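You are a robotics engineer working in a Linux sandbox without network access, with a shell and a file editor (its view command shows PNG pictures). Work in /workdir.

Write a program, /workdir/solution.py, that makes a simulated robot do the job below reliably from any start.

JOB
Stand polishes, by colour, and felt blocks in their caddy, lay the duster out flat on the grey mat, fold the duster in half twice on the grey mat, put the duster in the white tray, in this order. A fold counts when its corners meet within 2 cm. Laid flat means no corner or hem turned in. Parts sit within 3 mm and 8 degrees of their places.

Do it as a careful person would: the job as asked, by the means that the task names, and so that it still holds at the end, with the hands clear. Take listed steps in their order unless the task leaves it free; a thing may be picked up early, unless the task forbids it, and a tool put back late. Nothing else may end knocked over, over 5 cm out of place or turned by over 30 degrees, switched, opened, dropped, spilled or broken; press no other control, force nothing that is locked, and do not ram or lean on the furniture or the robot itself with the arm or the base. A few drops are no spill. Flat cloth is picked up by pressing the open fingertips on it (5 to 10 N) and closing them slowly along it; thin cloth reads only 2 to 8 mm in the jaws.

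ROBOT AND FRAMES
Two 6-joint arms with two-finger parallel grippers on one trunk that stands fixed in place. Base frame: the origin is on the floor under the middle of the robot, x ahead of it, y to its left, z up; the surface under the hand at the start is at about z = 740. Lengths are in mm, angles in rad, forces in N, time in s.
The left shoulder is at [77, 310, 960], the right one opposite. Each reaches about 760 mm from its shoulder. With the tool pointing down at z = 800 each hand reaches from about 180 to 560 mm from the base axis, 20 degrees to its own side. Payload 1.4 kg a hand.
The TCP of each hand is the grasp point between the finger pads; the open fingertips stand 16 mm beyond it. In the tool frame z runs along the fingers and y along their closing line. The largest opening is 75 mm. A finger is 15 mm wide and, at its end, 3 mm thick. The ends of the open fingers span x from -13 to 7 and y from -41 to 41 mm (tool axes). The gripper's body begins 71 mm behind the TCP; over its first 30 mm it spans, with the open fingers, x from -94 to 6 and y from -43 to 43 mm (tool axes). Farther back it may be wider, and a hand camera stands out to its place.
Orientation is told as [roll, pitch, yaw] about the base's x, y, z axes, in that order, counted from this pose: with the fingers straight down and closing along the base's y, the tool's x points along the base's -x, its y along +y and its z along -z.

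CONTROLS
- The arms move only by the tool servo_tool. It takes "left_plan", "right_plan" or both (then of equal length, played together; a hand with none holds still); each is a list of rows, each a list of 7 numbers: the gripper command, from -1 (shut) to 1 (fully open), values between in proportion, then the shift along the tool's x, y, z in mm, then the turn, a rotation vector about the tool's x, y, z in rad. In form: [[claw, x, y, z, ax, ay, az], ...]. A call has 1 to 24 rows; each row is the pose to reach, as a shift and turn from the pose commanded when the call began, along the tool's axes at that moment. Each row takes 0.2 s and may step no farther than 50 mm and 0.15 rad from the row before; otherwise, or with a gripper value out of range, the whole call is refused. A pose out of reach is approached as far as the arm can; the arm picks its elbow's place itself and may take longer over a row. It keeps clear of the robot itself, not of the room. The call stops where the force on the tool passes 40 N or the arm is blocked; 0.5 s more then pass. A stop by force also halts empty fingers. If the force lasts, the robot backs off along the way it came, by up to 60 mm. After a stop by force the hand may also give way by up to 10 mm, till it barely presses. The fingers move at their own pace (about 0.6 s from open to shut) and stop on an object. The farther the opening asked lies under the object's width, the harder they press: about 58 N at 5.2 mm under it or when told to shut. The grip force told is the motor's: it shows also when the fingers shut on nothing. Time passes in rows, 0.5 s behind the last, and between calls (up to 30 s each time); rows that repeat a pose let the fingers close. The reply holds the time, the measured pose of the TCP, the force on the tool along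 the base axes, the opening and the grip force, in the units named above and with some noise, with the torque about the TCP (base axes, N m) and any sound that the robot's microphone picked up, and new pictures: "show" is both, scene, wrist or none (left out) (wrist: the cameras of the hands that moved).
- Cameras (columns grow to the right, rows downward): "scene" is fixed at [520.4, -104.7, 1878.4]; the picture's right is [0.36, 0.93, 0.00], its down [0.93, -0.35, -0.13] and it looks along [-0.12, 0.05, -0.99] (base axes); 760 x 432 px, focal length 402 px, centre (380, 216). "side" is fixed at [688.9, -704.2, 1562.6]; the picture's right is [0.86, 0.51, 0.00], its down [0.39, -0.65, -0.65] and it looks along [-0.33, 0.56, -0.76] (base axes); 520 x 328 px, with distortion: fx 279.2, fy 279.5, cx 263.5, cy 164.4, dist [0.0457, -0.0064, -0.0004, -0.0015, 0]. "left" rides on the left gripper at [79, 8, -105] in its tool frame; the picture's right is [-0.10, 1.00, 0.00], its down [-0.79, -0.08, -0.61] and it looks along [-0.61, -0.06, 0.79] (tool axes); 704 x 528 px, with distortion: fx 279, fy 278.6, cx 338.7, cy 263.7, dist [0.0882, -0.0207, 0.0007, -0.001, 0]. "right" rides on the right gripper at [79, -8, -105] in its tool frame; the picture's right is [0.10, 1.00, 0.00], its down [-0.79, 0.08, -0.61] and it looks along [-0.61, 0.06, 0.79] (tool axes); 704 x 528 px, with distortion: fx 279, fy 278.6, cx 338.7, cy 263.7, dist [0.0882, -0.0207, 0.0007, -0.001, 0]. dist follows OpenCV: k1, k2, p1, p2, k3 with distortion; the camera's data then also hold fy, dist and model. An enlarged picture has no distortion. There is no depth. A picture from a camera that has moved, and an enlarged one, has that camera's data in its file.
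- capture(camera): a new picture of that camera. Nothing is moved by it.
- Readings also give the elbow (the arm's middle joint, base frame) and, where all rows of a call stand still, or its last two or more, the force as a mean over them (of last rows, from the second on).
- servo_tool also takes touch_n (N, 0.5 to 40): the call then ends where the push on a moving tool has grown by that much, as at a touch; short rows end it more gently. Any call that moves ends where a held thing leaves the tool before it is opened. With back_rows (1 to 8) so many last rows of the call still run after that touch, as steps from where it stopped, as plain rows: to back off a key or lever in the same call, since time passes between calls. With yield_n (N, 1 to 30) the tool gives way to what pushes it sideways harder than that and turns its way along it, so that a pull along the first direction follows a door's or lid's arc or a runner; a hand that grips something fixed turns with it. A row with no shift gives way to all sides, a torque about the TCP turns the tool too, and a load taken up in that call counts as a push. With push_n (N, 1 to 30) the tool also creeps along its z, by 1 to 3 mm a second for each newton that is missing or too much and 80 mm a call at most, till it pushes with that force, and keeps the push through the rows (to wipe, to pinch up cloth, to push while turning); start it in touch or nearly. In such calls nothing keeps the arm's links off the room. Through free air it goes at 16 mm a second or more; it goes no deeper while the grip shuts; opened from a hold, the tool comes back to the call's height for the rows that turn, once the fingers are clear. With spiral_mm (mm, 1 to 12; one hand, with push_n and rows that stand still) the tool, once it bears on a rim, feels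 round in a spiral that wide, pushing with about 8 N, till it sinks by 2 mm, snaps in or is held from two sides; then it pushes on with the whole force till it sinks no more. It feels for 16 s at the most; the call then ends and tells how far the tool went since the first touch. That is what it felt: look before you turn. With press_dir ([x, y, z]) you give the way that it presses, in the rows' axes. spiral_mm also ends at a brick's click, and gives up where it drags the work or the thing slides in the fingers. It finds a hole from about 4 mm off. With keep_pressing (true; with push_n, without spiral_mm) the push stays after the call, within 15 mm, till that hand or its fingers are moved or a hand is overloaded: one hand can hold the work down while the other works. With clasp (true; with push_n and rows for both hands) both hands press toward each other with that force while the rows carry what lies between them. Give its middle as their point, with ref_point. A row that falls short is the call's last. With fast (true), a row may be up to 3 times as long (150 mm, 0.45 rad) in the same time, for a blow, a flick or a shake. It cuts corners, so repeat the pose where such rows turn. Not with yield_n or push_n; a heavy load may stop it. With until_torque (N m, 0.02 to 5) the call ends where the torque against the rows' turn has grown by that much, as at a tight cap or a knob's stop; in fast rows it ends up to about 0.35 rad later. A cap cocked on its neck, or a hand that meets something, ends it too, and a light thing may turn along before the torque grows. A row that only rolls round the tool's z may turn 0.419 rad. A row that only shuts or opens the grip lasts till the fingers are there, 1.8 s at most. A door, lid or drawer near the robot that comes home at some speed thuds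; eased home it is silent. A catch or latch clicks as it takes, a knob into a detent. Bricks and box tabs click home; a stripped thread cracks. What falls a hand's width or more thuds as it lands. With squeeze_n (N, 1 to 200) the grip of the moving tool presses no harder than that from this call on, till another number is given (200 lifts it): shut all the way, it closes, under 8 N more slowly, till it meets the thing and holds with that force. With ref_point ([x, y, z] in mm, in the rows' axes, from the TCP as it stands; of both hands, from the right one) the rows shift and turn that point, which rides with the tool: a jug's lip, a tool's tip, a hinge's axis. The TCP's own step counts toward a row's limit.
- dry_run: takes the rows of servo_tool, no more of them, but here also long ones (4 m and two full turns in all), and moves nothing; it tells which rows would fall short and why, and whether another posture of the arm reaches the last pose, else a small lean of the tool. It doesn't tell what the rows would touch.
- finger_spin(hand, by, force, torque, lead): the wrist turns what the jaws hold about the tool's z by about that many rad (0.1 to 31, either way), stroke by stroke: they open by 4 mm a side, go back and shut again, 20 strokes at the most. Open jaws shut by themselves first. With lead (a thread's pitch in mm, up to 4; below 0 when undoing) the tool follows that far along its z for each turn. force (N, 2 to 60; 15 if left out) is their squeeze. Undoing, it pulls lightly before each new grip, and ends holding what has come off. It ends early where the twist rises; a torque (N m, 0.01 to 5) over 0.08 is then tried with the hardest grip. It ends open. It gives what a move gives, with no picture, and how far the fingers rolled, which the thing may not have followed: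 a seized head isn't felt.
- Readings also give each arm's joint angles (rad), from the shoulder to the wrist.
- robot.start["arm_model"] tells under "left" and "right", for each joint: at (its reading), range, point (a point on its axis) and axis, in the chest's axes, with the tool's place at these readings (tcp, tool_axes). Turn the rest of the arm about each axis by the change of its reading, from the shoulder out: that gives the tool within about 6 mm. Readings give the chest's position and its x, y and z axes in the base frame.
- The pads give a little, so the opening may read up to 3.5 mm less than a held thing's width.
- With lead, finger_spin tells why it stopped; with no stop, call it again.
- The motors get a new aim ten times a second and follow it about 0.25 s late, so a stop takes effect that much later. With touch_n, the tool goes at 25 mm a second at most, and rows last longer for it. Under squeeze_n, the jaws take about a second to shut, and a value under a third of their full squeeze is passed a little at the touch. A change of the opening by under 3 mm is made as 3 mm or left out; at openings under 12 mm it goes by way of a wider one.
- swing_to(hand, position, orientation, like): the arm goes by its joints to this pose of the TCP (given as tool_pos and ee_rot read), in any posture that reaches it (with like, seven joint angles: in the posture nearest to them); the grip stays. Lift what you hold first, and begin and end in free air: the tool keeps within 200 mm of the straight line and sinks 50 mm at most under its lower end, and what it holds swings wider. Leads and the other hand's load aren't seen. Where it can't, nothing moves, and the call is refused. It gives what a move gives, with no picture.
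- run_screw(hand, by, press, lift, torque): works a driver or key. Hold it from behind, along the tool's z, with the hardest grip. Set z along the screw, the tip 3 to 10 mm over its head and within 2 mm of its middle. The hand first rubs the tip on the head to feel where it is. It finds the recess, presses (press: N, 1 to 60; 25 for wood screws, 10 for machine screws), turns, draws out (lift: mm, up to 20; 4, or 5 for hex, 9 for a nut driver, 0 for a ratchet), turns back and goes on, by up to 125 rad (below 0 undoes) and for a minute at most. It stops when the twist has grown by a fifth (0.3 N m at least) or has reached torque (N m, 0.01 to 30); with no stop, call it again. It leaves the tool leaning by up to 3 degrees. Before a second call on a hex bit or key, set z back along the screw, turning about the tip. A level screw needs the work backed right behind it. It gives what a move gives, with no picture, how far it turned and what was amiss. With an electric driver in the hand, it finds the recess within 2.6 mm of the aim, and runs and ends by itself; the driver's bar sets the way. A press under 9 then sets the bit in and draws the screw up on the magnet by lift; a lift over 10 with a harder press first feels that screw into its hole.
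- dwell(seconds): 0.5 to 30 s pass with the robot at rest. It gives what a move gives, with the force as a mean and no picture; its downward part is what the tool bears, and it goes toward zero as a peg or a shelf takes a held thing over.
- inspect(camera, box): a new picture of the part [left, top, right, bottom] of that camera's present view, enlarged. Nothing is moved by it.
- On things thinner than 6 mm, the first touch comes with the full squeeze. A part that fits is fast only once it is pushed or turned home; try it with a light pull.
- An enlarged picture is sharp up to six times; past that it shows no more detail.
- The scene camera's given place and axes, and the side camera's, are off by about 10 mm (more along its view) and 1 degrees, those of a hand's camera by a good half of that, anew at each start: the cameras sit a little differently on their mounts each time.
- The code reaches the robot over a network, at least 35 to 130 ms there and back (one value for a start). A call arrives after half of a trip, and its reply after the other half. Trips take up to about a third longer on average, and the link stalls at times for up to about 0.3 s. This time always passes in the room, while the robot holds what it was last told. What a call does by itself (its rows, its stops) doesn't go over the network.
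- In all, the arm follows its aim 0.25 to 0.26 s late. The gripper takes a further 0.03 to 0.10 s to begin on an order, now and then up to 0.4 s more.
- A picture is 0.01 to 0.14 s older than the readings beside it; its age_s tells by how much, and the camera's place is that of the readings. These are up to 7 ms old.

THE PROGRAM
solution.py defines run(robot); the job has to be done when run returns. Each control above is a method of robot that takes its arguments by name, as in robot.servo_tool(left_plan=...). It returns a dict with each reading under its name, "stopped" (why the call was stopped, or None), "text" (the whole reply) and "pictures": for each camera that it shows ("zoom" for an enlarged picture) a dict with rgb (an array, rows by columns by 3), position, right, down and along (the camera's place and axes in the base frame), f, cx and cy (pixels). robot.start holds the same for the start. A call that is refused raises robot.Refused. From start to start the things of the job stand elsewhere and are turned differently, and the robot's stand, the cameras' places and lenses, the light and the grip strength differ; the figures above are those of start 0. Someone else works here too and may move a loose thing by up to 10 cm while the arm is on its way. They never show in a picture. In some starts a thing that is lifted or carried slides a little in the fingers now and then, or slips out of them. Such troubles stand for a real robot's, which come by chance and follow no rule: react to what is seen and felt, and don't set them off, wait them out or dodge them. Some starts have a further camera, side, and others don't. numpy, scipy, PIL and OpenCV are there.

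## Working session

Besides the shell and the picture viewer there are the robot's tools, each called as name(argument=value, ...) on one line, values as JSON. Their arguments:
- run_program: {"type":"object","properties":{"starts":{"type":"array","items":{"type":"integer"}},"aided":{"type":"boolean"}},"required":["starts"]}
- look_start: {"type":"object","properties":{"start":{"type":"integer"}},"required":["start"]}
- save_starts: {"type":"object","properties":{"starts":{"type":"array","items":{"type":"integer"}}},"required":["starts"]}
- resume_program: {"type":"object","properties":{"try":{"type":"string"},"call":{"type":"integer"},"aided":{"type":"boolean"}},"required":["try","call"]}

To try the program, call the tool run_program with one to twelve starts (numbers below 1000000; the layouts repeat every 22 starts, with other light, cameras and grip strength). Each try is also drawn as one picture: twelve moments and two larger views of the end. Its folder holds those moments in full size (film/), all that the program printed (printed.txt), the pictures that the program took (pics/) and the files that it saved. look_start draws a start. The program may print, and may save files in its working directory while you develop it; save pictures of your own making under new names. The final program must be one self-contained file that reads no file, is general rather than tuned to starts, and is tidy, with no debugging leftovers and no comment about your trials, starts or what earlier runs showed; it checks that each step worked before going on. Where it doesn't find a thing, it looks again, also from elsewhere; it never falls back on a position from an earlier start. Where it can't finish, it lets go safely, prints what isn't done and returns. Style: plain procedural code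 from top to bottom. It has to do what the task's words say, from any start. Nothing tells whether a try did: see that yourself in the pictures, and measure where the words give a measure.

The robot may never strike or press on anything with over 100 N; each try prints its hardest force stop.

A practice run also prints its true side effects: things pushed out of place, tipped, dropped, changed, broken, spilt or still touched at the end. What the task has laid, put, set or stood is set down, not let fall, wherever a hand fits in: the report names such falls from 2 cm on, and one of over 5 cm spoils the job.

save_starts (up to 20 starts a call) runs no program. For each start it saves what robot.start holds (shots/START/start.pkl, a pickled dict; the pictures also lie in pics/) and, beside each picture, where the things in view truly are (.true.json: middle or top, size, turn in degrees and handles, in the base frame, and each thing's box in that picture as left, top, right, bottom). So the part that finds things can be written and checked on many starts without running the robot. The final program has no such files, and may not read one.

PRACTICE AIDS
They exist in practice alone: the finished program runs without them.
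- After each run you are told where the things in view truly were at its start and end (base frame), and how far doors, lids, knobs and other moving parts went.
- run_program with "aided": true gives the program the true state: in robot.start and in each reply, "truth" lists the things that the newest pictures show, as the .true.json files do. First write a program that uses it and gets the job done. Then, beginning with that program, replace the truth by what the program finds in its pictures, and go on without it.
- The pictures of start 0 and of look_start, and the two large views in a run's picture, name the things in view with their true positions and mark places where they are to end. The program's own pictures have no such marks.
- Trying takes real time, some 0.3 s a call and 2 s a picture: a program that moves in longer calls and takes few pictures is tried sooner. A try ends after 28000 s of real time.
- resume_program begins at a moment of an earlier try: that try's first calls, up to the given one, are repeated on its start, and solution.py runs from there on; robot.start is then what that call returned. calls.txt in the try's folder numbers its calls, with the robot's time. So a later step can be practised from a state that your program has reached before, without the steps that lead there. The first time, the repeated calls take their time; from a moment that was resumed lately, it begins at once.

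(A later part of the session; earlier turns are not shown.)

View /workdir/out/a.png

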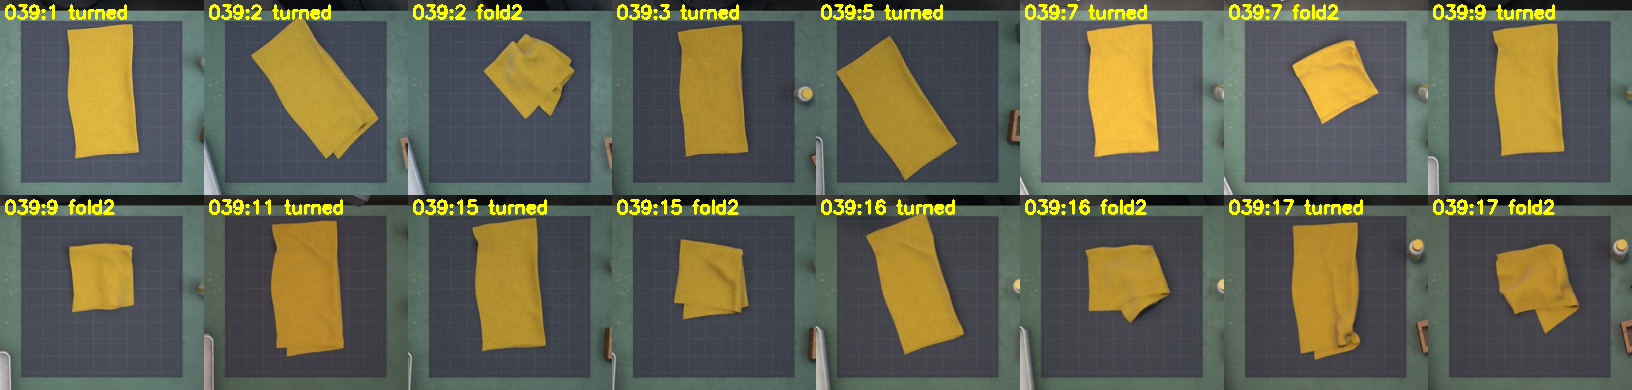

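```bash
cd /workdir/dev; wc -l src/*.py *.py; cat src/00_head.py src/10_geometry.py src/20_arm.py src/30_motion.py
```

```text
    40 src/00_head.py
    81 src/10_geometry.py
   117 src/20_arm.py
   115 src/30_motion.py
    52 src/33_clearance.py
    22 src/35_touch.py
   146 src/40_camera.py
   153 src/50_calibration.py
    71 src/70_duster_vision.py
   133 src/75_duster_handling.py
    68 src/80_folding.py
     3 build.py
    38 calfit.py
   996 core.py
    49 devutil.py
   347 exp.py
    12 fr.py
    51 kin.py
    76 matfit.py
    11 mont.py
     3 push.py
     4 snaps.py
  2588 total
"""Stand the polishes and felt blocks in their caddy, lay the duster out on the
mat, fold it twice and put it in the tray.

All places are kept in a frame tied to the grey mat. The scene camera and both
arms are first calibrated against the mat's edges and grid; every later step is
aimed from fresh pictures and checked in pictures afterwards.
"""
import itertools
import re

import cv2
import numpy as np
from scipy.ndimage import gaussian_filter, map_coordinates
from scipy.optimize import least_squares
from scipy.spatial.transform import Rotation

HANDS = ("left", "right")
SIDE = {"left": 1, "right": -1}
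BENCH_Z = 740.0
MAT_Z = 742.0
MAT_HALF = 190.0
GRID_PITCH = 40.0
FULL_OPENING = 75.0
TIP_REACH = 16.0
UP = np.array([0.0, 0.0, 1.0])
SMALL_STEP = np.array([12.0, 12.0, 12.0, 0.05, 0.05, 0.05])

STATE = {}
ARMS = {}


class Unfinished(Exception):
    """A step of the job could not be done."""


# Outlines of the hand in its tool frame, with a margin; a finger's y counts from its pad.
FINGER_HULL = [(x, y, z) for z, xs, ys in ((19, (-8, 8), (-3, 6)), (-72, (-42, 12), (-3, 32))) for x in xs for y in ys]
PALM_HULL = list(itertools.product((-60, 10), (-62, 62), (-66, -100)))


# ---------------------------------------------------------------- geometry

def unit(v):
    return np.asarray(v, float) / np.linalg.norm(v)


def rot(vector):
    return cv2.Rodrigues(np.asarray(vector, float))[0]


def rot_vector(matrix):
    return Rotation.from_matrix(matrix).as_rotvec()


def pose(matrix=np.eye(3), place=(0, 0, 0)):
    out = np.eye(4)
    out[:3, :3], out[:3, 3] = matrix, place
    return out


def inverse(frame):
    return pose(frame[:3, :3].T, -frame[:3, :3].T @ frame[:3, 3])


def apply(frame, points):
    return np.asarray(points, float) @ frame[:3, :3].T + frame[:3, 3]


def shifted(frame, shift):
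    return pose(frame[:3, :3], frame[:3, 3] + shift)


def nudged(frame, step):
    """The frame shifted by step[:3] and turned about its origin by step[3:]."""
    return pose(rot(step[3:]) @ frame[:3, :3], frame[:3, 3] + step[:3])


def gap(start, end):
    """The step that nudges one frame into another."""
    return np.r_[end[:3, 3] - start[:3, 3], rot_vector(end[:3, :3] @ start[:3, :3].T)]


def blend(start, end, share):
    return nudged(start, gap(start, end) * share)


def wrapped(angle, period=2 * np.pi):
    return (angle + period / 2) % period - period / 2


def heading(v):
    return np.arctan2(v[1], v[0])


def direction(angle):
    return np.array([np.cos(angle), np.sin(angle)])


def at(xy, z):
    return np.array([xy[0], xy[1], z], float)


def flat_pose(xy, z, yaw):
    return pose(rot(UP * yaw), at(xy, z))


def tool_pose(place, yaw=0.0, tilt=0.0, roll=0.0):
    """Fingers down, closing across the heading yaw, their tips swung ahead by tilt."""
    turn = rot(UP * yaw) @ rot([0, -tilt, 0]) @ rot([roll, 0, 0])
    return pose(turn @ np.diag([-1.0, 1.0, -1.0]), place)


def yaw_of(tool):
    return heading(tool[:3, 1]) - np.pi / 2


def squared_up(matrix):
    u, _, v = np.linalg.svd(matrix)
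    return u @ v


# ---------------------------------------------------------------- arm model

JOINTS = [0, 1, 3, 4, 5, 6]
# Expected size of each error of an arm: joint zeros, sag under the arm's own
# weight, place and lean of its foot, and place and turn of the tool on it.
ERROR_SCALE = np.r_[[0.04] * 6, 0.001, 0.004, 0.006, [20.0] * 3, [0.012] * 3, [3.0] * 3, [0.012] * 3]


def set_up_arm(hand):
    start = STATE["reply"]
    model = start["arm_model"][hand]
    chest = pose(squared_up(np.array(start["chest axes"]).T), start["chest position"])
    arm = ARMS[hand] = {
        "zero": np.array(model["at"])[JOINTS],
        "range": np.array(model["range"])[JOINTS],
        "points": apply(chest, np.array(model["point"])[JOINTS]),
        "axes": np.array([chest[:3, :3] @ unit(model["axis"][j]) for j in JOINTS]),
        "tool": chest @ pose(squared_up(np.array(model["tool_axes"]).T), model["tcp"]),
        "errors": np.zeros(len(ERROR_SCALE)),
        "sightings": [],
        "opening": FULL_OPENING,
    }
    arm["command"] = read_pose(hand)
    arm["told_mount"] = inverse(arm["command"]) @ camera_pose(start["pictures"][hand])
    arm["mount"] = arm["told_mount"]


def chain(hand, q):
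    """Tool pose, joint points and joint axes of the ideal arm."""
    arm = ARMS[hand]
    turn, shift = np.eye(3), np.zeros(3)
    points, axes = np.empty((6, 3)), np.empty((6, 3))
    for j, angle in enumerate(q - arm["zero"]):
        points[j], axes[j] = turn @ arm["points"][j] + shift, turn @ arm["axes"][j]
        turn = turn @ rot(arm["axes"][j] * angle)
        shift = points[j] - turn @ arm["points"][j]
    return pose(turn, shift) @ arm["tool"], points, axes


def weight_torques(hand, q):
    """Rough torques (N m) of the arm's own weight on its three pitch joints."""
    tool, points, axes = chain(hand, q)
    middles = np.array([points[1:3].mean(0), points[2:4].mean(0), apply(tool, [-45, 0, -135])])
    moments = [np.cross(middles[j - 1:] - points[j], -UP * 0.00981) @ axes[j] for j in (1, 2, 3)]
    return np.array([m @ np.array([1.4, 1.0, 1.5])[j:] for j, m in enumerate(moments)])


def true_pose(hand, q, errors=None, torques=None):
    """Where the tool really is when the joints read q."""
    e = ARMS[hand]["errors"] if errors is None else errors
    torques = weight_torques(hand, q) if torques is None else torques
    tool = chain(hand, q + e[:6] + np.r_[0, e[6:9] * torques, 0, 0])[0]
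    foot = pose(place=ARMS[hand]["points"][0])
    return nudged(foot, e[9:15]) @ inverse(foot) @ tool @ pose(rot(e[18:21]), e[15:18])


def ideal_joints(hand, goal, q):
    """Joint angles of the ideal arm for a pose, and whether they reach it."""
    low, high = ARMS[hand]["range"].T
    last = np.inf
    for _ in range(30):
        tool, points, axes = chain(hand, q)
        miss = gap(tool, goal) * [1, 1, 1, 200, 200, 200]
        size = np.linalg.norm(miss)
        if size < 0.05 or abs(last - size) < 0.002 * size:
            break
        last = size
        jacobian = np.vstack([np.cross(axes, tool[:3, 3] - points).T, 200 * axes.T])
        step = np.linalg.solve(jacobian.T @ jacobian + 16 * np.eye(6), jacobian.T @ miss)
        q = np.clip(q + step * min(1, 0.5 / np.abs(step).max()), low, high)
    return q, size < 0.3


def first_guess(hand, goal):
    arm = ARMS[hand]
    bearing = heading(apply(goal, [-45, 0, -160]) - arm["points"][0])
    home = heading(arm["points"][3] - arm["points"][0])
    swivel = arm["zero"][0] + (bearing - home) * arm["axes"][0, 2]
    twist = np.clip(wrapped(yaw_of(goal) - bearing) * arm["axes"][5, 2], -1.9, 1.9)
    return np.array([swivel, 0.7, 1.6, 0.7, np.pi / 2, twist])


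def joints_for(hand, goal, q=None):
    """Joint readings that truly put the tool at goal, and whether it is in reach."""
    q, reached = ideal_joints(hand, goal, first_guess(hand, goal) if q is None else q)
    for _ in range(3):
        aim = chain(hand, q)[0] @ inverse(true_pose(hand, q)) @ goal
        q, reached = ideal_joints(hand, aim, q)
    return q, reached


def joint_margin(hand, q):
    """Distance (rad) to the nearest joint stop or to the stretched elbow."""
    low, high = ARMS[hand]["range"].T
    return min((q - low).min(), (high - q).min(), q[2] - 0.42)


def read_joints(hand):
    reply = STATE["reply"]
    q = np.array(reply[hand + "_joint angles"])[JOINTS]
    tool = chain(hand, q)[0]
    place = 0.3 * tool[:3, 3] + 0.7 * np.array(reply[hand + "_tool_pos"])
    return ideal_joints(hand, pose(tool[:3, :3], place), q)[0]


def read_pose(hand):
    return chain(hand, read_joints(hand))[0]


def where(hand):
    return true_pose(hand, read_joints(hand))


def width(hand):
    return STATE["reply"][hand + "_gripper_width"]


# ---------------------------------------------------------------- motion

def play(aims, openings=None, **options):
    """Send rows of reading-frame poses, 24 to a call; tell why they stopped, if so.

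    A stop only because a held thing shifted or left is passed over: what the
    fingers hold is judged from their opening and from pictures.
    """
    count, first = len(next(iter(aims.values()))), 0
    while first < count:
        if max(rows_between(ARMS[hand]["command"], frames[first], 47) for hand, frames in aims.items()) > 1:
            follow({hand: [frames[first]] for hand, frames in aims.items()}, 20)
        plans, last = {}, min(first + 24, count) - 1
        for hand, frames in aims.items():
            arm = ARMS[hand]
            jaws = openings[hand] if openings else [arm["opening"]] * count
            steps = [inverse(arm["command"]) @ frame for frame in frames[first:last + 1]]
            plans[hand + "_plan"] = [
                [float(np.clip(2 * jaw / FULL_OPENING - 1, -1, 1)), *step[:3, 3].round(3).tolist(),
                 *rot_vector(step[:3, :3]).round(5).tolist()] for jaw, step in zip(jaws[first:], steps)]
        reply = STATE["reply"] = STATE["robot"].servo_tool(**plans, **options)
        stop = reply["stopped"]
        row = re.search(r"row (\d+)", stop or "")
        last = min(last, first + int(row.group(1)) - 1) if row else last
        for hand, frames in aims.items():
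            fell_short = re.search(hand + r" hand out of reach.*row %d\b" % (last - first + 1), reply["text"])
            astray = np.linalg.norm(gap(read_pose(hand), frames[last]) * [1, 1, 1, 120, 120, 120]) > 60
            ARMS[hand]["command"] = read_pose(hand) if stop or fell_short or astray else frames[last]
            if openings:
                ARMS[hand]["opening"] = openings[hand][last]
        if stop and "left the tool" not in stop:
            return stop
        first = last + 1
    return None


def rows_between(start, end, speed):
    step = gap(start, end)
    return max(np.linalg.norm(step[:3]) / speed, np.linalg.norm(step[3:]) / (0.045 + speed * 0.002))


def follow(paths, speed=30.0, **options):
    """Run through reading-frame poses at about speed mm a row, easing in and out."""
    paths = {hand: [ARMS[hand]["command"], *frames] for hand, frames in paths.items()}
    legs = np.max([[rows_between(a, b, speed) for a, b in zip(frames, frames[1:])]
                   for frames in paths.values()], axis=0) + 1e-6
    marks = np.r_[0, np.cumsum(legs)]
    rows = int(np.ceil(marks[-1] + 1.4))
    pace = np.minimum(1, np.minimum(np.arange(rows) + 1, rows - np.arange(rows)) / 2.5)
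    places = np.interp(np.cumsum(pace) / pace.sum() * marks[-1], marks, np.arange(len(marks)))
    spots = [(min(int(p), len(legs) - 1), p - min(int(p), len(legs) - 1)) for p in places]
    return play({hand: [blend(frames[i], frames[i + 1], share) for i, share in spots]
                 for hand, frames in paths.items()}, **options)


def reading_for(hand, goal):
    """The pose to command so that the tool truly comes to goal."""
    q = joints_for(hand, goal)[0]
    return chain(hand, q)[0] @ inverse(true_pose(hand, q)) @ goal


def move(paths, speed=30.0, **options):
    """Move one hand or both in straight lines through true poses."""
    return follow({hand: [reading_for(hand, goal) for goal in goals]
                   for hand, goals in paths.items()}, speed, **options)


def travel(goals, speed=40.0):
    """Move through free air by the joints, never lower than the lower end."""
    paths = {}
    for hand, goal in goals.items():
        start, end = read_joints(hand), joints_for(hand, goal)[0]
        frames = [chain(hand, start + (end - start) * share)[0] for share in np.linspace(0, 1, 9)]
        floor = min(frames[0][2, 3], frames[-1][2, 3])
        paths[hand] = [shifted(frame, UP * max(0, floor - frame[2, 3])) for frame in frames[1:]]
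    return follow(paths, speed)


def settle(aims, within=0.8, tries=5):
    """Work against the joints' friction until the readings meet the aims."""
    for _ in range(tries):
        misses = {hand: gap(read_pose(hand), aim) for hand, aim in aims.items()}
        misses = {hand: miss for hand, miss in misses.items()
                  if np.linalg.norm(miss * [1, 1, 0.6, 60, 60, 60]) > within}
        if not misses or play({hand: [nudged(ARMS[hand]["command"], np.clip(miss, -SMALL_STEP, SMALL_STEP))]
                               for hand, miss in misses.items()}):
            return


def set_jaws(openings, rows=1, **options):
    """Bring the fingers to these openings over so many rows, the tools at rest."""
    ramps = {hand: [*np.linspace(ARMS[hand]["opening"], opening, rows + 1)[1:], opening]
             for hand, opening in openings.items()}
    return play({hand: [ARMS[hand]["command"]] * (rows + 1) for hand in openings}, ramps, **options)


def park(*hands):
    """Fold arms back beside the robot's plate, out of the scene camera's way."""
    rises = {hand: where(hand) for hand in hands if where(hand)[2, 3] < 925}
    if rises:
        travel({hand: raised(hand, tool, 935) for hand, tool in rises.items()})
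    travel({hand: true_pose(hand, np.array([-SIDE[hand] * 1.2, -0.3, 2.0, 1.3, np.pi / 2, 0])) for hand in hands})


def raised(hand, tool, height):
    """The pose straight above, drawn toward the shoulder as far as reach demands."""
    inward = at(unit(ARMS[hand]["points"][0, :2] - tool[:2, 3]), 0)
    for back in range(0, 200, 15):
        goal = shifted(tool, UP * (height - tool[2, 3]) + inward * back)
        q, reached = joints_for(hand, goal)
        if reached and joint_margin(hand, q) > 0.02:
            break
    return goal
```

```bash
cd /workdir/dev; cat src/33_clearance.py src/35_touch.py src/40_camera.py
```

```text
# ---------------------------------------------------------------- clearance

def block(place, yaw, half, top, radius=0.0, bottom=BENCH_Z):
    """An upright obstacle: a rectangle, grown by a radius."""
    return {"frame": flat_pose(place, 0, yaw), "half": np.array(half), "radius": radius, "bottom": bottom, "top": top}


def hand_spheres(hand, opening):
    """The hand as balls (x, y, z, radius) in its tool frame."""
    finger = [(0, 2, 10, 7), (-6, 4, -4, 8), (-20, 5, -8, 7), (-4, 8, -22, 11), (-34, 8, -22, 9), (-5, 12, -42, 13),
              (-32, 12, -42, 13), (-58, 12, -42, 13), (-6, 13, -58, 15), (-45, 13, -58, 15), (-83, 13, -58, 15)]
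    balls = [(x, side * (opening / 2 + y), z, r) for x, y, z, r in finger for side in (1, -1)]
    balls += [(x, y, -80, 17) for x in (-80, -45, -10) for y in (-30, 0, 30)]
    balls += [(-45, 0, -115, 34), (-45, 0, -175, 42), (5, 0, -122, 14), (40, 0, -122, 14),
              (86, 8 * SIDE[hand], -118, 24)]
    return np.array(balls, float)


def room(balls, tool, obstacles):
    """The least gap between balls that ride on a tool and some obstacles."""
    centres, least = apply(tool, balls[:, :3]), np.inf
    for thing in obstacles:
        local = np.abs(apply(inverse(thing["frame"]), centres)[:, :2]) - thing["half"]
        aside = np.linalg.norm(np.maximum(local, 0), axis=1) + np.minimum(local.max(1), 0) - thing["radius"]
        above = np.maximum(thing["bottom"] - centres[:, 2], centres[:, 2] - thing["top"])
        gaps = np.hypot(np.maximum(aside, 0), np.maximum(above, 0)) + np.minimum(np.maximum(aside, above), 0)
        least = min(least, (gaps - balls[:, 3]).min())
    return least


def fixtures():
    """The robot's own plate, and the walls beyond the bench's left and far edges."""
    middle = STATE["mat"][:2, 3]
    return [block((0, 0), 0, (175, 420), 895, bottom=845), block(middle + [0, 750], 0, (900, 100), 2000),
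            block(middle + [460, 0], 0, (100, 900), 2000)]


def in_reach(hand, tool, margin=0.04):
    q, reached = joints_for(hand, tool)
    return reached and joint_margin(hand, q) > margin


def workable(hand, tools, opening):
    """Whether a hand reaches all these poses and stays clear of what stands about."""
    obstacles = fixtures() + STATE.get("standing", [])
    return all(room(hand_spheres(hand, opening), tool, obstacles) > 10 and in_reach(hand, tool) for tool in tools)


def bearing_to(hand, place):
    return heading(np.asarray(place)[:2] - ARMS[hand]["points"][0, :2])


JOINT_STIFFNESS = np.array([75.0, 75.0, 80.0, 10.0, 10.0, 10.0])


def tip_point(tilt):
    """The lowest point of the fingertips, in the tool frame."""
    return np.array([7 * np.clip(tilt / 0.1, -1, 1), 0, TIP_REACH])


def tip_pose(place, yaw, tilt):
    """The tool pose that puts the lowest point of the fingertips at a place."""
    tool = tool_pose([0, 0, 0], yaw, tilt)
    return shifted(tool, place - apply(tool, tip_point(tilt)))


def pressing(hand, goal, force):
    """The pose to command so that the soft arm, resting at goal, presses down with a force."""
    q = joints_for(hand, goal)[0]
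    tool, points, axes = chain(hand, q)
    torques = np.cross(axes, apply(tool, [0, 0, TIP_REACH]) - points) @ (-UP * force / 1000)
    return chain(hand, q + torques / JOINT_STIFFNESS)[0]


# ---------------------------------------------------------------- pictures

def camera_pose(picture):
    axes = np.array([picture["right"], picture["down"], picture["along"]]).T
    return pose(squared_up(axes), picture["position"])


def project(view, points, camera=None):
    """Pixels of points in a view."""
    camera = view["pose"] if camera is None else camera
    local = (np.asarray(points, float) - camera[:3, 3]) @ camera[:3, :3]
    depth = np.maximum(local[..., 2], 1e-3)
    x, y = local[..., 0] / depth, local[..., 1] / depth
    if view.get("dist") is not None:
        k1, k2, p1, p2, k3 = view["dist"]
        r = np.minimum(x * x + y * y, 3.0)
        gain = 1 + r * (k1 + r * (k2 + r * k3))
        x, y = (x * gain + 2 * p1 * x * y + p2 * (r + 2 * x * x),
                y * gain + p1 * (r + 2 * y * y) + 2 * p2 * x * y)
    pixels = np.stack([view["cx"] + view["f"] * x, view["cy"] + view.get("fy", view["f"]) * y], -1)
    return np.clip(pixels, -1e4, 1e4)


def inside(view, pixels, margin=3):
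    rows, columns = view["rgb"].shape[:2]
    return ((pixels >= margin) & (pixels < [columns - 1 - margin, rows - 1 - margin])).all(-1)


def sample(image, pixels):
    return map_coordinates(image, [pixels[..., 1], pixels[..., 0]], order=1, mode="nearest")


def log_colours(view, blur=0.7):
    return np.log(gaussian_filter(view["rgb"].astype(np.float32), (blur, blur, 0)) + 4)


def greenness(logs):
    return logs[..., 1] - 0.3 * logs[..., 0] - 0.7 * logs[..., 2]


def plan_grid(low, high, z, step):
    """Points of a level rectangle; rows run along x, columns along y."""
    x, y = np.meshgrid(np.arange(low[0], high[0], step), np.arange(low[1], high[1], step), indexing="ij")
    return np.stack([x, y, np.full_like(x, z, dtype=float)], -1)


def from_above(view, image, points):
    """A view's image redrawn on a grid of points, and where the view holds them."""
    pixels = project(view, points).astype(np.float32)
    plan = cv2.remap(image, pixels[..., 0], pixels[..., 1], cv2.INTER_LINEAR, borderMode=cv2.BORDER_REPLICATE)
    return plan, inside(view, pixels, 1)


def scene_view(low=None, high=None, top=MAT_Z):
    """A picture from the scene camera, enlarged to a rectangle of the bench if one is given."""
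    if low is None:
        picture = STATE["robot"].capture(camera="scene")["pictures"]["scene"]
    else:
        whole = STATE["scene"]
        pixels = project(whole, list(itertools.product((low[0], high[0]), (low[1], high[1]), (BENCH_Z, top))))
        size = np.array(whole["rgb"].shape[1::-1])
        first = np.clip(np.floor(pixels.min(0)), 0, size - 24)
        last = np.clip(np.ceil(pixels.max(0)), first + 24, size)
        picture = STATE["robot"].inspect(camera="scene", box=[int(v) for v in (*first, *last)])["pictures"]["zoom"]
    return dict(picture, pose=STATE["scene"]["pose"])


def hand_view(hand):
    """A picture from a hand's camera, with the camera's calibrated pose."""
    picture = STATE["robot"].capture(camera=hand)["pictures"][hand]
    q = read_joints(hand)
    return dict(picture, pose=true_pose(hand, q) @ ARMS[hand]["mount"], joints=q, hand=hand)


def clear_of_gripper(view, pixels):
    """Which pixels of a view lie in the picture and off the hand's own outline."""
    free = inside(view, pixels, 5)
    if "hand" in view:
        half = width(view["hand"]) / 2
        mask = np.zeros(view["rgb"].shape[:2], np.uint8)
        fingers = [[(x, s * (half + y), z) for x, y, z in FINGER_HULL] for s in (1, -1)]
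        for hull in [*fingers, PALM_HULL]:
            outline = project(view, hull, ARMS[view["hand"]]["mount"])
            cv2.fillConvexPoly(mask, cv2.convexHull(np.round(outline).astype(np.int32)), 1)
        mask[int(project(view, PALM_HULL, ARMS[view["hand"]]["mount"])[:, 1].max()):] = 1
        free[free] = mask[pixels[free][:, 1].astype(int), pixels[free][:, 0].astype(int)] == 0
    return free


def find_edges(view, image, points, along, toward, reach, ridge=False):
    """Seek, across each piece of a projected line, the strongest rise (or ridge).

    A rise counts in the direction toward. Returns the points that could be
    sought, the pixels found, the normals in the picture and the strengths.
    """
    pixels = project(view, points)
    keep = clear_of_gripper(view, pixels)
    points, pixels = points[keep], pixels[keep]
    tangent = project(view, points + along[keep]) - pixels
    tangent /= np.linalg.norm(tangent, axis=1, keepdims=True) + 1e-9
    normal = np.c_[-tangent[:, 1], tangent[:, 0]]
    normal *= np.sign((normal * (project(view, points + toward[keep]) - pixels)).sum(1))[:, None]
    offsets = np.arange(-reach - 2.5, reach + 2.6, 0.5)
    line = pixels[:, None] + offsets[None, :, None] * normal[:, None]
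    profile = np.mean([sample(image, line + k * tangent[:, None]) for k in (-2.5, -1.2, 0, 1.2, 2.5)], axis=0)
    if ridge:
        before, after = profile[:, :-10], profile[:, 10:]
        response = profile[:, 5:-5] - 0.5 * np.maximum(before, after) - 0.25 * (before + after)
    else:
        response = profile[:, 8:-2] - profile[:, 2:-8]
    best = response[:, 1:-1].argmax(1) + 1
    a, b, c = (response[np.arange(len(best)), best + k] for k in (-1, 0, 1))
    offset = offsets[5:-5][best] + 0.25 * np.clip((a - c) / np.minimum(a - 2 * b + c, -1e-9), -1, 1)
    return points, pixels + offset[:, None] * normal, normal, b


def robust_fit(residuals, start, prior, scale):
    """Gauss-Newton fit of a step vector; prior is its expected size about zero."""
    step = np.array(start, float)
    for _ in range(4):
        miss = residuals(step)
        nudges = np.diag(prior * 1e-3)
        jacobian = np.stack([(residuals(step + n) - miss) / n.sum() for n in nudges], 1)
        weights = 1 / (scale * (1 + (miss / scale) ** 2)) ** 2
        hessian = jacobian.T @ (jacobian * weights[:, None]) + np.diag(prior ** -2.0)
        step -= np.linalg.solve(hessian, jacobian.T @ (weights * miss) + step / prior ** 2)
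    return step, residuals(step), hessian


def fit_camera(view, seek, stages, prior):
    """Refit a view's pose to lines of known place; gives the misses and the fit's firmness."""
    start, step = view["pose"], np.zeros(6)
    for reach, scale in stages:
        points, found, normals = seek(reach)
        step, miss, hessian = robust_fit(
            lambda s: ((project(view, points, nudged(start, s)) - found) * normals).sum(1), step, prior, scale)
        view["pose"] = nudged(start, step)
    return miss, hessian


def strong(findings):
    """Join results of find_edges, each with its least strength."""
    kept = [[part[found[3] > least] for part in found[:3]] for found, least in findings]
    return [np.concatenate(parts) for parts in zip(*kept)]
```

```bash
cd /workdir/dev; cat src/50_calibration.py src/70_duster_vision.py
```

```text
# ---------------------------------------------------------------- calibration

# Where the very ends of the open fingers show, in the tool frame.
TIP_MARK = np.array([7.0, 39.4, 16.0])


def mat_lines():
    """Points, directions and normals along the mat's edges and along its grid lines."""
    edges, grid = [], []
    for turn in (rot(UP * k * np.pi / 2) for k in range(4)):
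        edges += [[turn @ [MAT_HALF, a, 0], turn[:, 1], turn[:, 0]] for a in np.arange(-176, 177, 8)]
        grid += [[turn @ [g, a + part, 0], turn[:, 1], turn[:, 0]] for g in np.arange(20, 141, GRID_PITCH)
                 for a in np.arange(-180, 180, GRID_PITCH) for part in (10, 20, 30)]
    mat = STATE["mat"]
    return [(apply(mat, lines[:, 0]), lines[:, 1] @ mat[:3, :3].T, lines[:, 2] @ mat[:3, :3].T)
            for lines in (np.array(edges), np.array(grid))]


def search_mat(view, low, high, yaws):
    """The best place and turn of the mat's square in a view, and how well it matches."""
    step, half = 4.0, MAT_HALF + 28
    points = plan_grid(np.array(low) - half, np.array(high) + half, MAT_Z, step)
    plan, seen = from_above(view, greenness(log_colours(view)), points)
    seen &= clear_of_gripper(view, project(view, points))
    low_green, high_green = np.percentile(plan[seen], [15, 70])
    plan = (np.clip((plan - low_green) / max(high_green - low_green, 0.1), 0, 1) - 0.5) * seen
    offsets = plan_grid((-half, -half), (half + 1, half + 1), 0, step)
    best = (-np.inf,)
    for yaw in yaws:
        depth = np.abs(offsets @ rot(UP * yaw))[..., :2].max(-1) - MAT_HALF
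        pattern = np.sign(depth) * (np.abs(depth) < 20) - 0.1 * (depth < -20)
        match = cv2.matchTemplate(plan.astype(np.float32), pattern.astype(np.float32), cv2.TM_CCORR)
        row, column = np.unravel_index(match.argmax(), match.shape)
        score = 2 * match.max() / np.abs(pattern).sum()
        if score > best[0]:
            best = (score, flat_pose(points[row, column, :2] + half, MAT_Z, yaw))
    return best


def fit_to_mat(view, reach, prior):
    """Refit a view's pose to the mat; gives the fit's firmness, or None if it is poor."""
    logs = log_colours(view)
    green, light = greenness(logs), logs.mean(-1)
    edges, grid = mat_lines()

    def seek(within):
        findings = [(find_edges(view, green, *edges, within), 0.06)]
        if within < 8:
            findings.append((find_edges(view, light, *grid, within, ridge=True), 0.025))
        return strong(findings)

    stages = [(r, r / 2.5) for r in (24, 14, 9, 6, 4, 2.5, 2) if r <= reach]
    miss, hessian = fit_camera(view, seek, stages, np.array(prior))
    good = np.abs(miss) < 1
    return hessian if good.sum() > 110 and good.mean() > 0.7 else None


def calibrate_scene_camera():
    """Find the mat, which fixes the frame, and fit the scene camera's pose to it."""
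    for _ in range(3):
        picture = STATE["robot"].capture(camera="scene")["pictures"]["scene"]
        STATE["scene"] = dict(picture, pose=camera_pose(picture))
        score, STATE["mat"] = search_mat(STATE["scene"], (280, -350), (680, 450), np.radians(np.arange(-44, 45, 2)))
        middle = STATE["mat"][:2, 3]
        view = scene_view(middle - 205, middle + 205)
        if score > 0.3 and fit_to_mat(view, 14, [10, 10, 15, 0.02, 0.02, 0.02]) is not None:
            STATE["scene"]["pose"] = view["pose"]
            return
        travel({hand: tool_pose([150, SIDE[hand] * 480, 1000], SIDE[hand] * 0.9) for hand in HANDS})
    raise Unfinished("the grey mat was not found")


def finger_tips(views):
    """Pixels of the two open fingers' ends, from the mean of views with differing backgrounds."""
    light = np.log(np.mean([view["rgb"].mean(-1) for view in views], axis=0) + 4)
    tips = []
    for side in (1, -1):
        guess = project(views[0], TIP_MARK * [1, side, 1], ARMS[views[0]["hand"]]["told_mount"])
        left, top = np.round(guess).astype(int) - 30
        patch = cv2.resize(light[top:top + 60, left:left + 60], None, fx=4, fy=4, interpolation=cv2.INTER_CUBIC)
        dark = patch < (np.percentile(patch, 3) + np.median(patch[:60])) / 2
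        labels = cv2.connectedComponents(dark.astype(np.uint8))[1]
        bottom = labels[-1][labels[-1] > 0]
        if not len(bottom):
            return None
        rows, columns = np.nonzero(labels == np.bincount(bottom).argmax())
        end = rows < rows.min() + 10
        tips.append([left + (columns[end].mean() + 0.5) / 4 - 0.5, top + rows.min() / 4 - 0.5])
    return np.array(tips)


def fit_mount(hand, views):
    """Find where the hand's camera really sits relative to the fingers."""
    arm, tips = ARMS[hand], finger_tips(views)
    if tips is not None:
        marks = [TIP_MARK, TIP_MARK * [1, -1, 1]]
        prior = np.array([4, 4, 4, 0.006, 0.006, 0.006])
        fit = least_squares(lambda s: np.r_[
            (project(views[0], marks, nudged(arm["told_mount"], s)) - tips).ravel() / 0.5, s / prior], np.zeros(6))
        if fit.cost < 15:
            arm["mount"] = nudged(arm["told_mount"], fit.x)


def fit_arm(hand):
    """Fit the arm's errors to all sightings of its camera's true pose."""
    arm = ARMS[hand]

    def residuals(scaled):
        misses = [s["weight"] @ gap(s["pose"], true_pose(hand, s["joints"], scaled * ERROR_SCALE, s["torques"])
                                    @ arm["mount"]) for s in arm["sightings"]]
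        return np.r_[np.concatenate([m / (1 + m @ m / 40) ** 0.25 for m in misses]), scaled]

    arm["errors"] = least_squares(residuals, arm["errors"] / ERROR_SCALE, max_nfev=12).x * ERROR_SCALE


def add_sighting(view, hessian):
    """Keep a view's fitted pose as evidence of its arm's errors."""
    spread = np.linalg.inv(hessian) + np.diag(np.array([0.7, 0.7, 0.7, 0.003, 0.003, 0.003]) ** 2)
    ARMS[view["hand"]]["sightings"].append({
        "pose": view["pose"], "joints": view["joints"], "torques": weight_torques(view["hand"], view["joints"]),
        "weight": np.linalg.cholesky(np.linalg.inv(spread)).T})


def calibrate_arm(hand):
    """Look at the mat from a spread of postures and fit the arm's errors."""
    arm, side, middle = ARMS[hand], SIDE[hand], STATE["mat"][:2, 3]
    views = []
    for ahead, aside, height, turn, tilt in [
            (-80, 60, 945, 0.5, 0.0), (-120, 100, 900, 1.0, 0.0), (-110, -60, 860, 0.9, -0.1),
            (-10, -70, 860, -0.5, 0.3), (90, 0, 880, 0.0, 0.5), (70, 70, 870, 1.0, 0.3),
            (0, 40, 830, -0.9, 0.1), (-90, 40, 840, -0.2, 0.2), (-40, 80, 930, 0.4, 0.3)]:
        place = at(middle + [ahead, side * aside], height)
        yaw = heading(place - arm["points"][0]) + side * turn
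        travel({hand: raised(hand, tool_pose(place, yaw, tilt), height)})
        STATE["reply"] = STATE["robot"].dwell(seconds=0.5)
        view = hand_view(hand)
        views.append(view)
        if len(arm["sightings"]) < 2:
            yaws = yaw_of(STATE["mat"]) + np.radians(np.arange(-8, 9, 2))
            view["pose"] = STATE["mat"] @ inverse(search_mat(view, middle - 90, middle + 90, yaws)[1]) @ view["pose"]
            hessian = fit_to_mat(view, 24, [30, 30, 20, 0.08, 0.08, 0.08])
        else:
            hessian = fit_to_mat(view, 14, [8, 8, 8, 0.03, 0.03, 0.03])
        if hessian is not None:
            add_sighting(view, hessian)
            fit_arm(hand)
    if len(arm["sightings"]) < 4:
        raise Unfinished(f"the {hand} hand's camera could not make out the mat")
    fit_mount(hand, views)
    fit_arm(hand)
    park(hand)


# ---------------------------------------------------------------- seeing the duster

CLOTH_Z = 743.0


def yellowness(logs):
    """High on the duster; low on bench, mat, tray and robot."""
    return np.minimum(logs[..., 1] - logs[..., 2], 4 * (logs[..., 0] - logs[..., 1]) + 1.2)


def cloth_outline(view, low, high, step=1.0, z=CLOTH_Z):
    """The outline of the largest yellow patch in a rectangle, or None."""
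    points = plan_grid(low, high, z, step)
    plan, seen = from_above(view, yellowness(log_colours(view)), points)
    clear = plan[seen & (plan > 0.7)]
    if len(clear) * step ** 2 < 4000:
        return None
    mask = (seen & (plan > max(0.55, 0.5 * np.median(clear)))).astype(np.uint8)
    mask = cv2.morphologyEx(mask, cv2.MORPH_OPEN, np.ones((3, 3), np.uint8))
    contour = max(cv2.findContours(mask, cv2.RETR_EXTERNAL, cv2.CHAIN_APPROX_NONE)[0], key=cv2.contourArea)[:, 0]
    outline = points[contour[:, 1], contour[:, 0], :2]
    return outline if area_of(outline) > 0 else outline[::-1]


def area_of(outline):
    x, y = np.asarray(outline).T
    return (x @ np.roll(y, -1) - y @ np.roll(x, -1)) / 2


def corner_indices(outline):
    """Where along an outline the corners of the largest quadrilateral inside it lie."""
    hull = np.sort(cv2.convexHull(outline.astype(np.float32), returnPoints=False).ravel())
    points = outline[hull]
    best = (0, None)
    for i, j in itertools.combinations(range(len(hull)), 2):
        chord, offsets = points[j] - points[i], points - points[i]
        heights = chord[0] * offsets[:, 1] - chord[1] * offsets[:, 0]
        if np.ptp(heights) > best[0]:
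            best = (np.ptp(heights), [i, j, heights.argmin(), heights.argmax()])
    return np.sort(hull[best[1]])


def describe_cloth(outline):
    """Corners and sides of an outline, counter-clockwise from the near right corner."""
    marks = corner_indices(outline)
    marks = np.roll(marks, -outline[marks].sum(1).argmin())
    sides = [np.roll(outline, -a, axis=0)[:(b - a) % len(outline) + 1] for a, b in zip(marks, np.roll(marks, -1))]
    return {"outline": outline, "corners": outline[marks], "sides": sides, "area": area_of(outline),
            "middle": outline[marks].mean(0)}


def see_duster():
    """Find the duster on the bench with the scene camera and describe it from close up."""
    middle = STATE["mat"][:2, 3]
    outline = cloth_outline(scene_view(), middle + [-270, -760], middle + [380, 400], 3.0)
    if outline is None:
        return None
    low, high = outline.min(0) - 20, outline.max(0) + 20
    view = scene_view(low, high)
    outline = cloth_outline(view, low, high)
    return None if outline is None else dict(describe_cloth(outline), view=view)


def edge_at(side, distance):
    """The point of a side at a distance from its start (its end, if below zero), and the inward normal there."""
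    along = (side - side[0]) @ unit(side[-1] - side[0])
    distance %= along[-1]
    point = side[np.argsort(np.abs(along - distance))[:9]].mean(0)
    return point, unit(side[-1] - side[0])[::-1] * [-1, 1]
```

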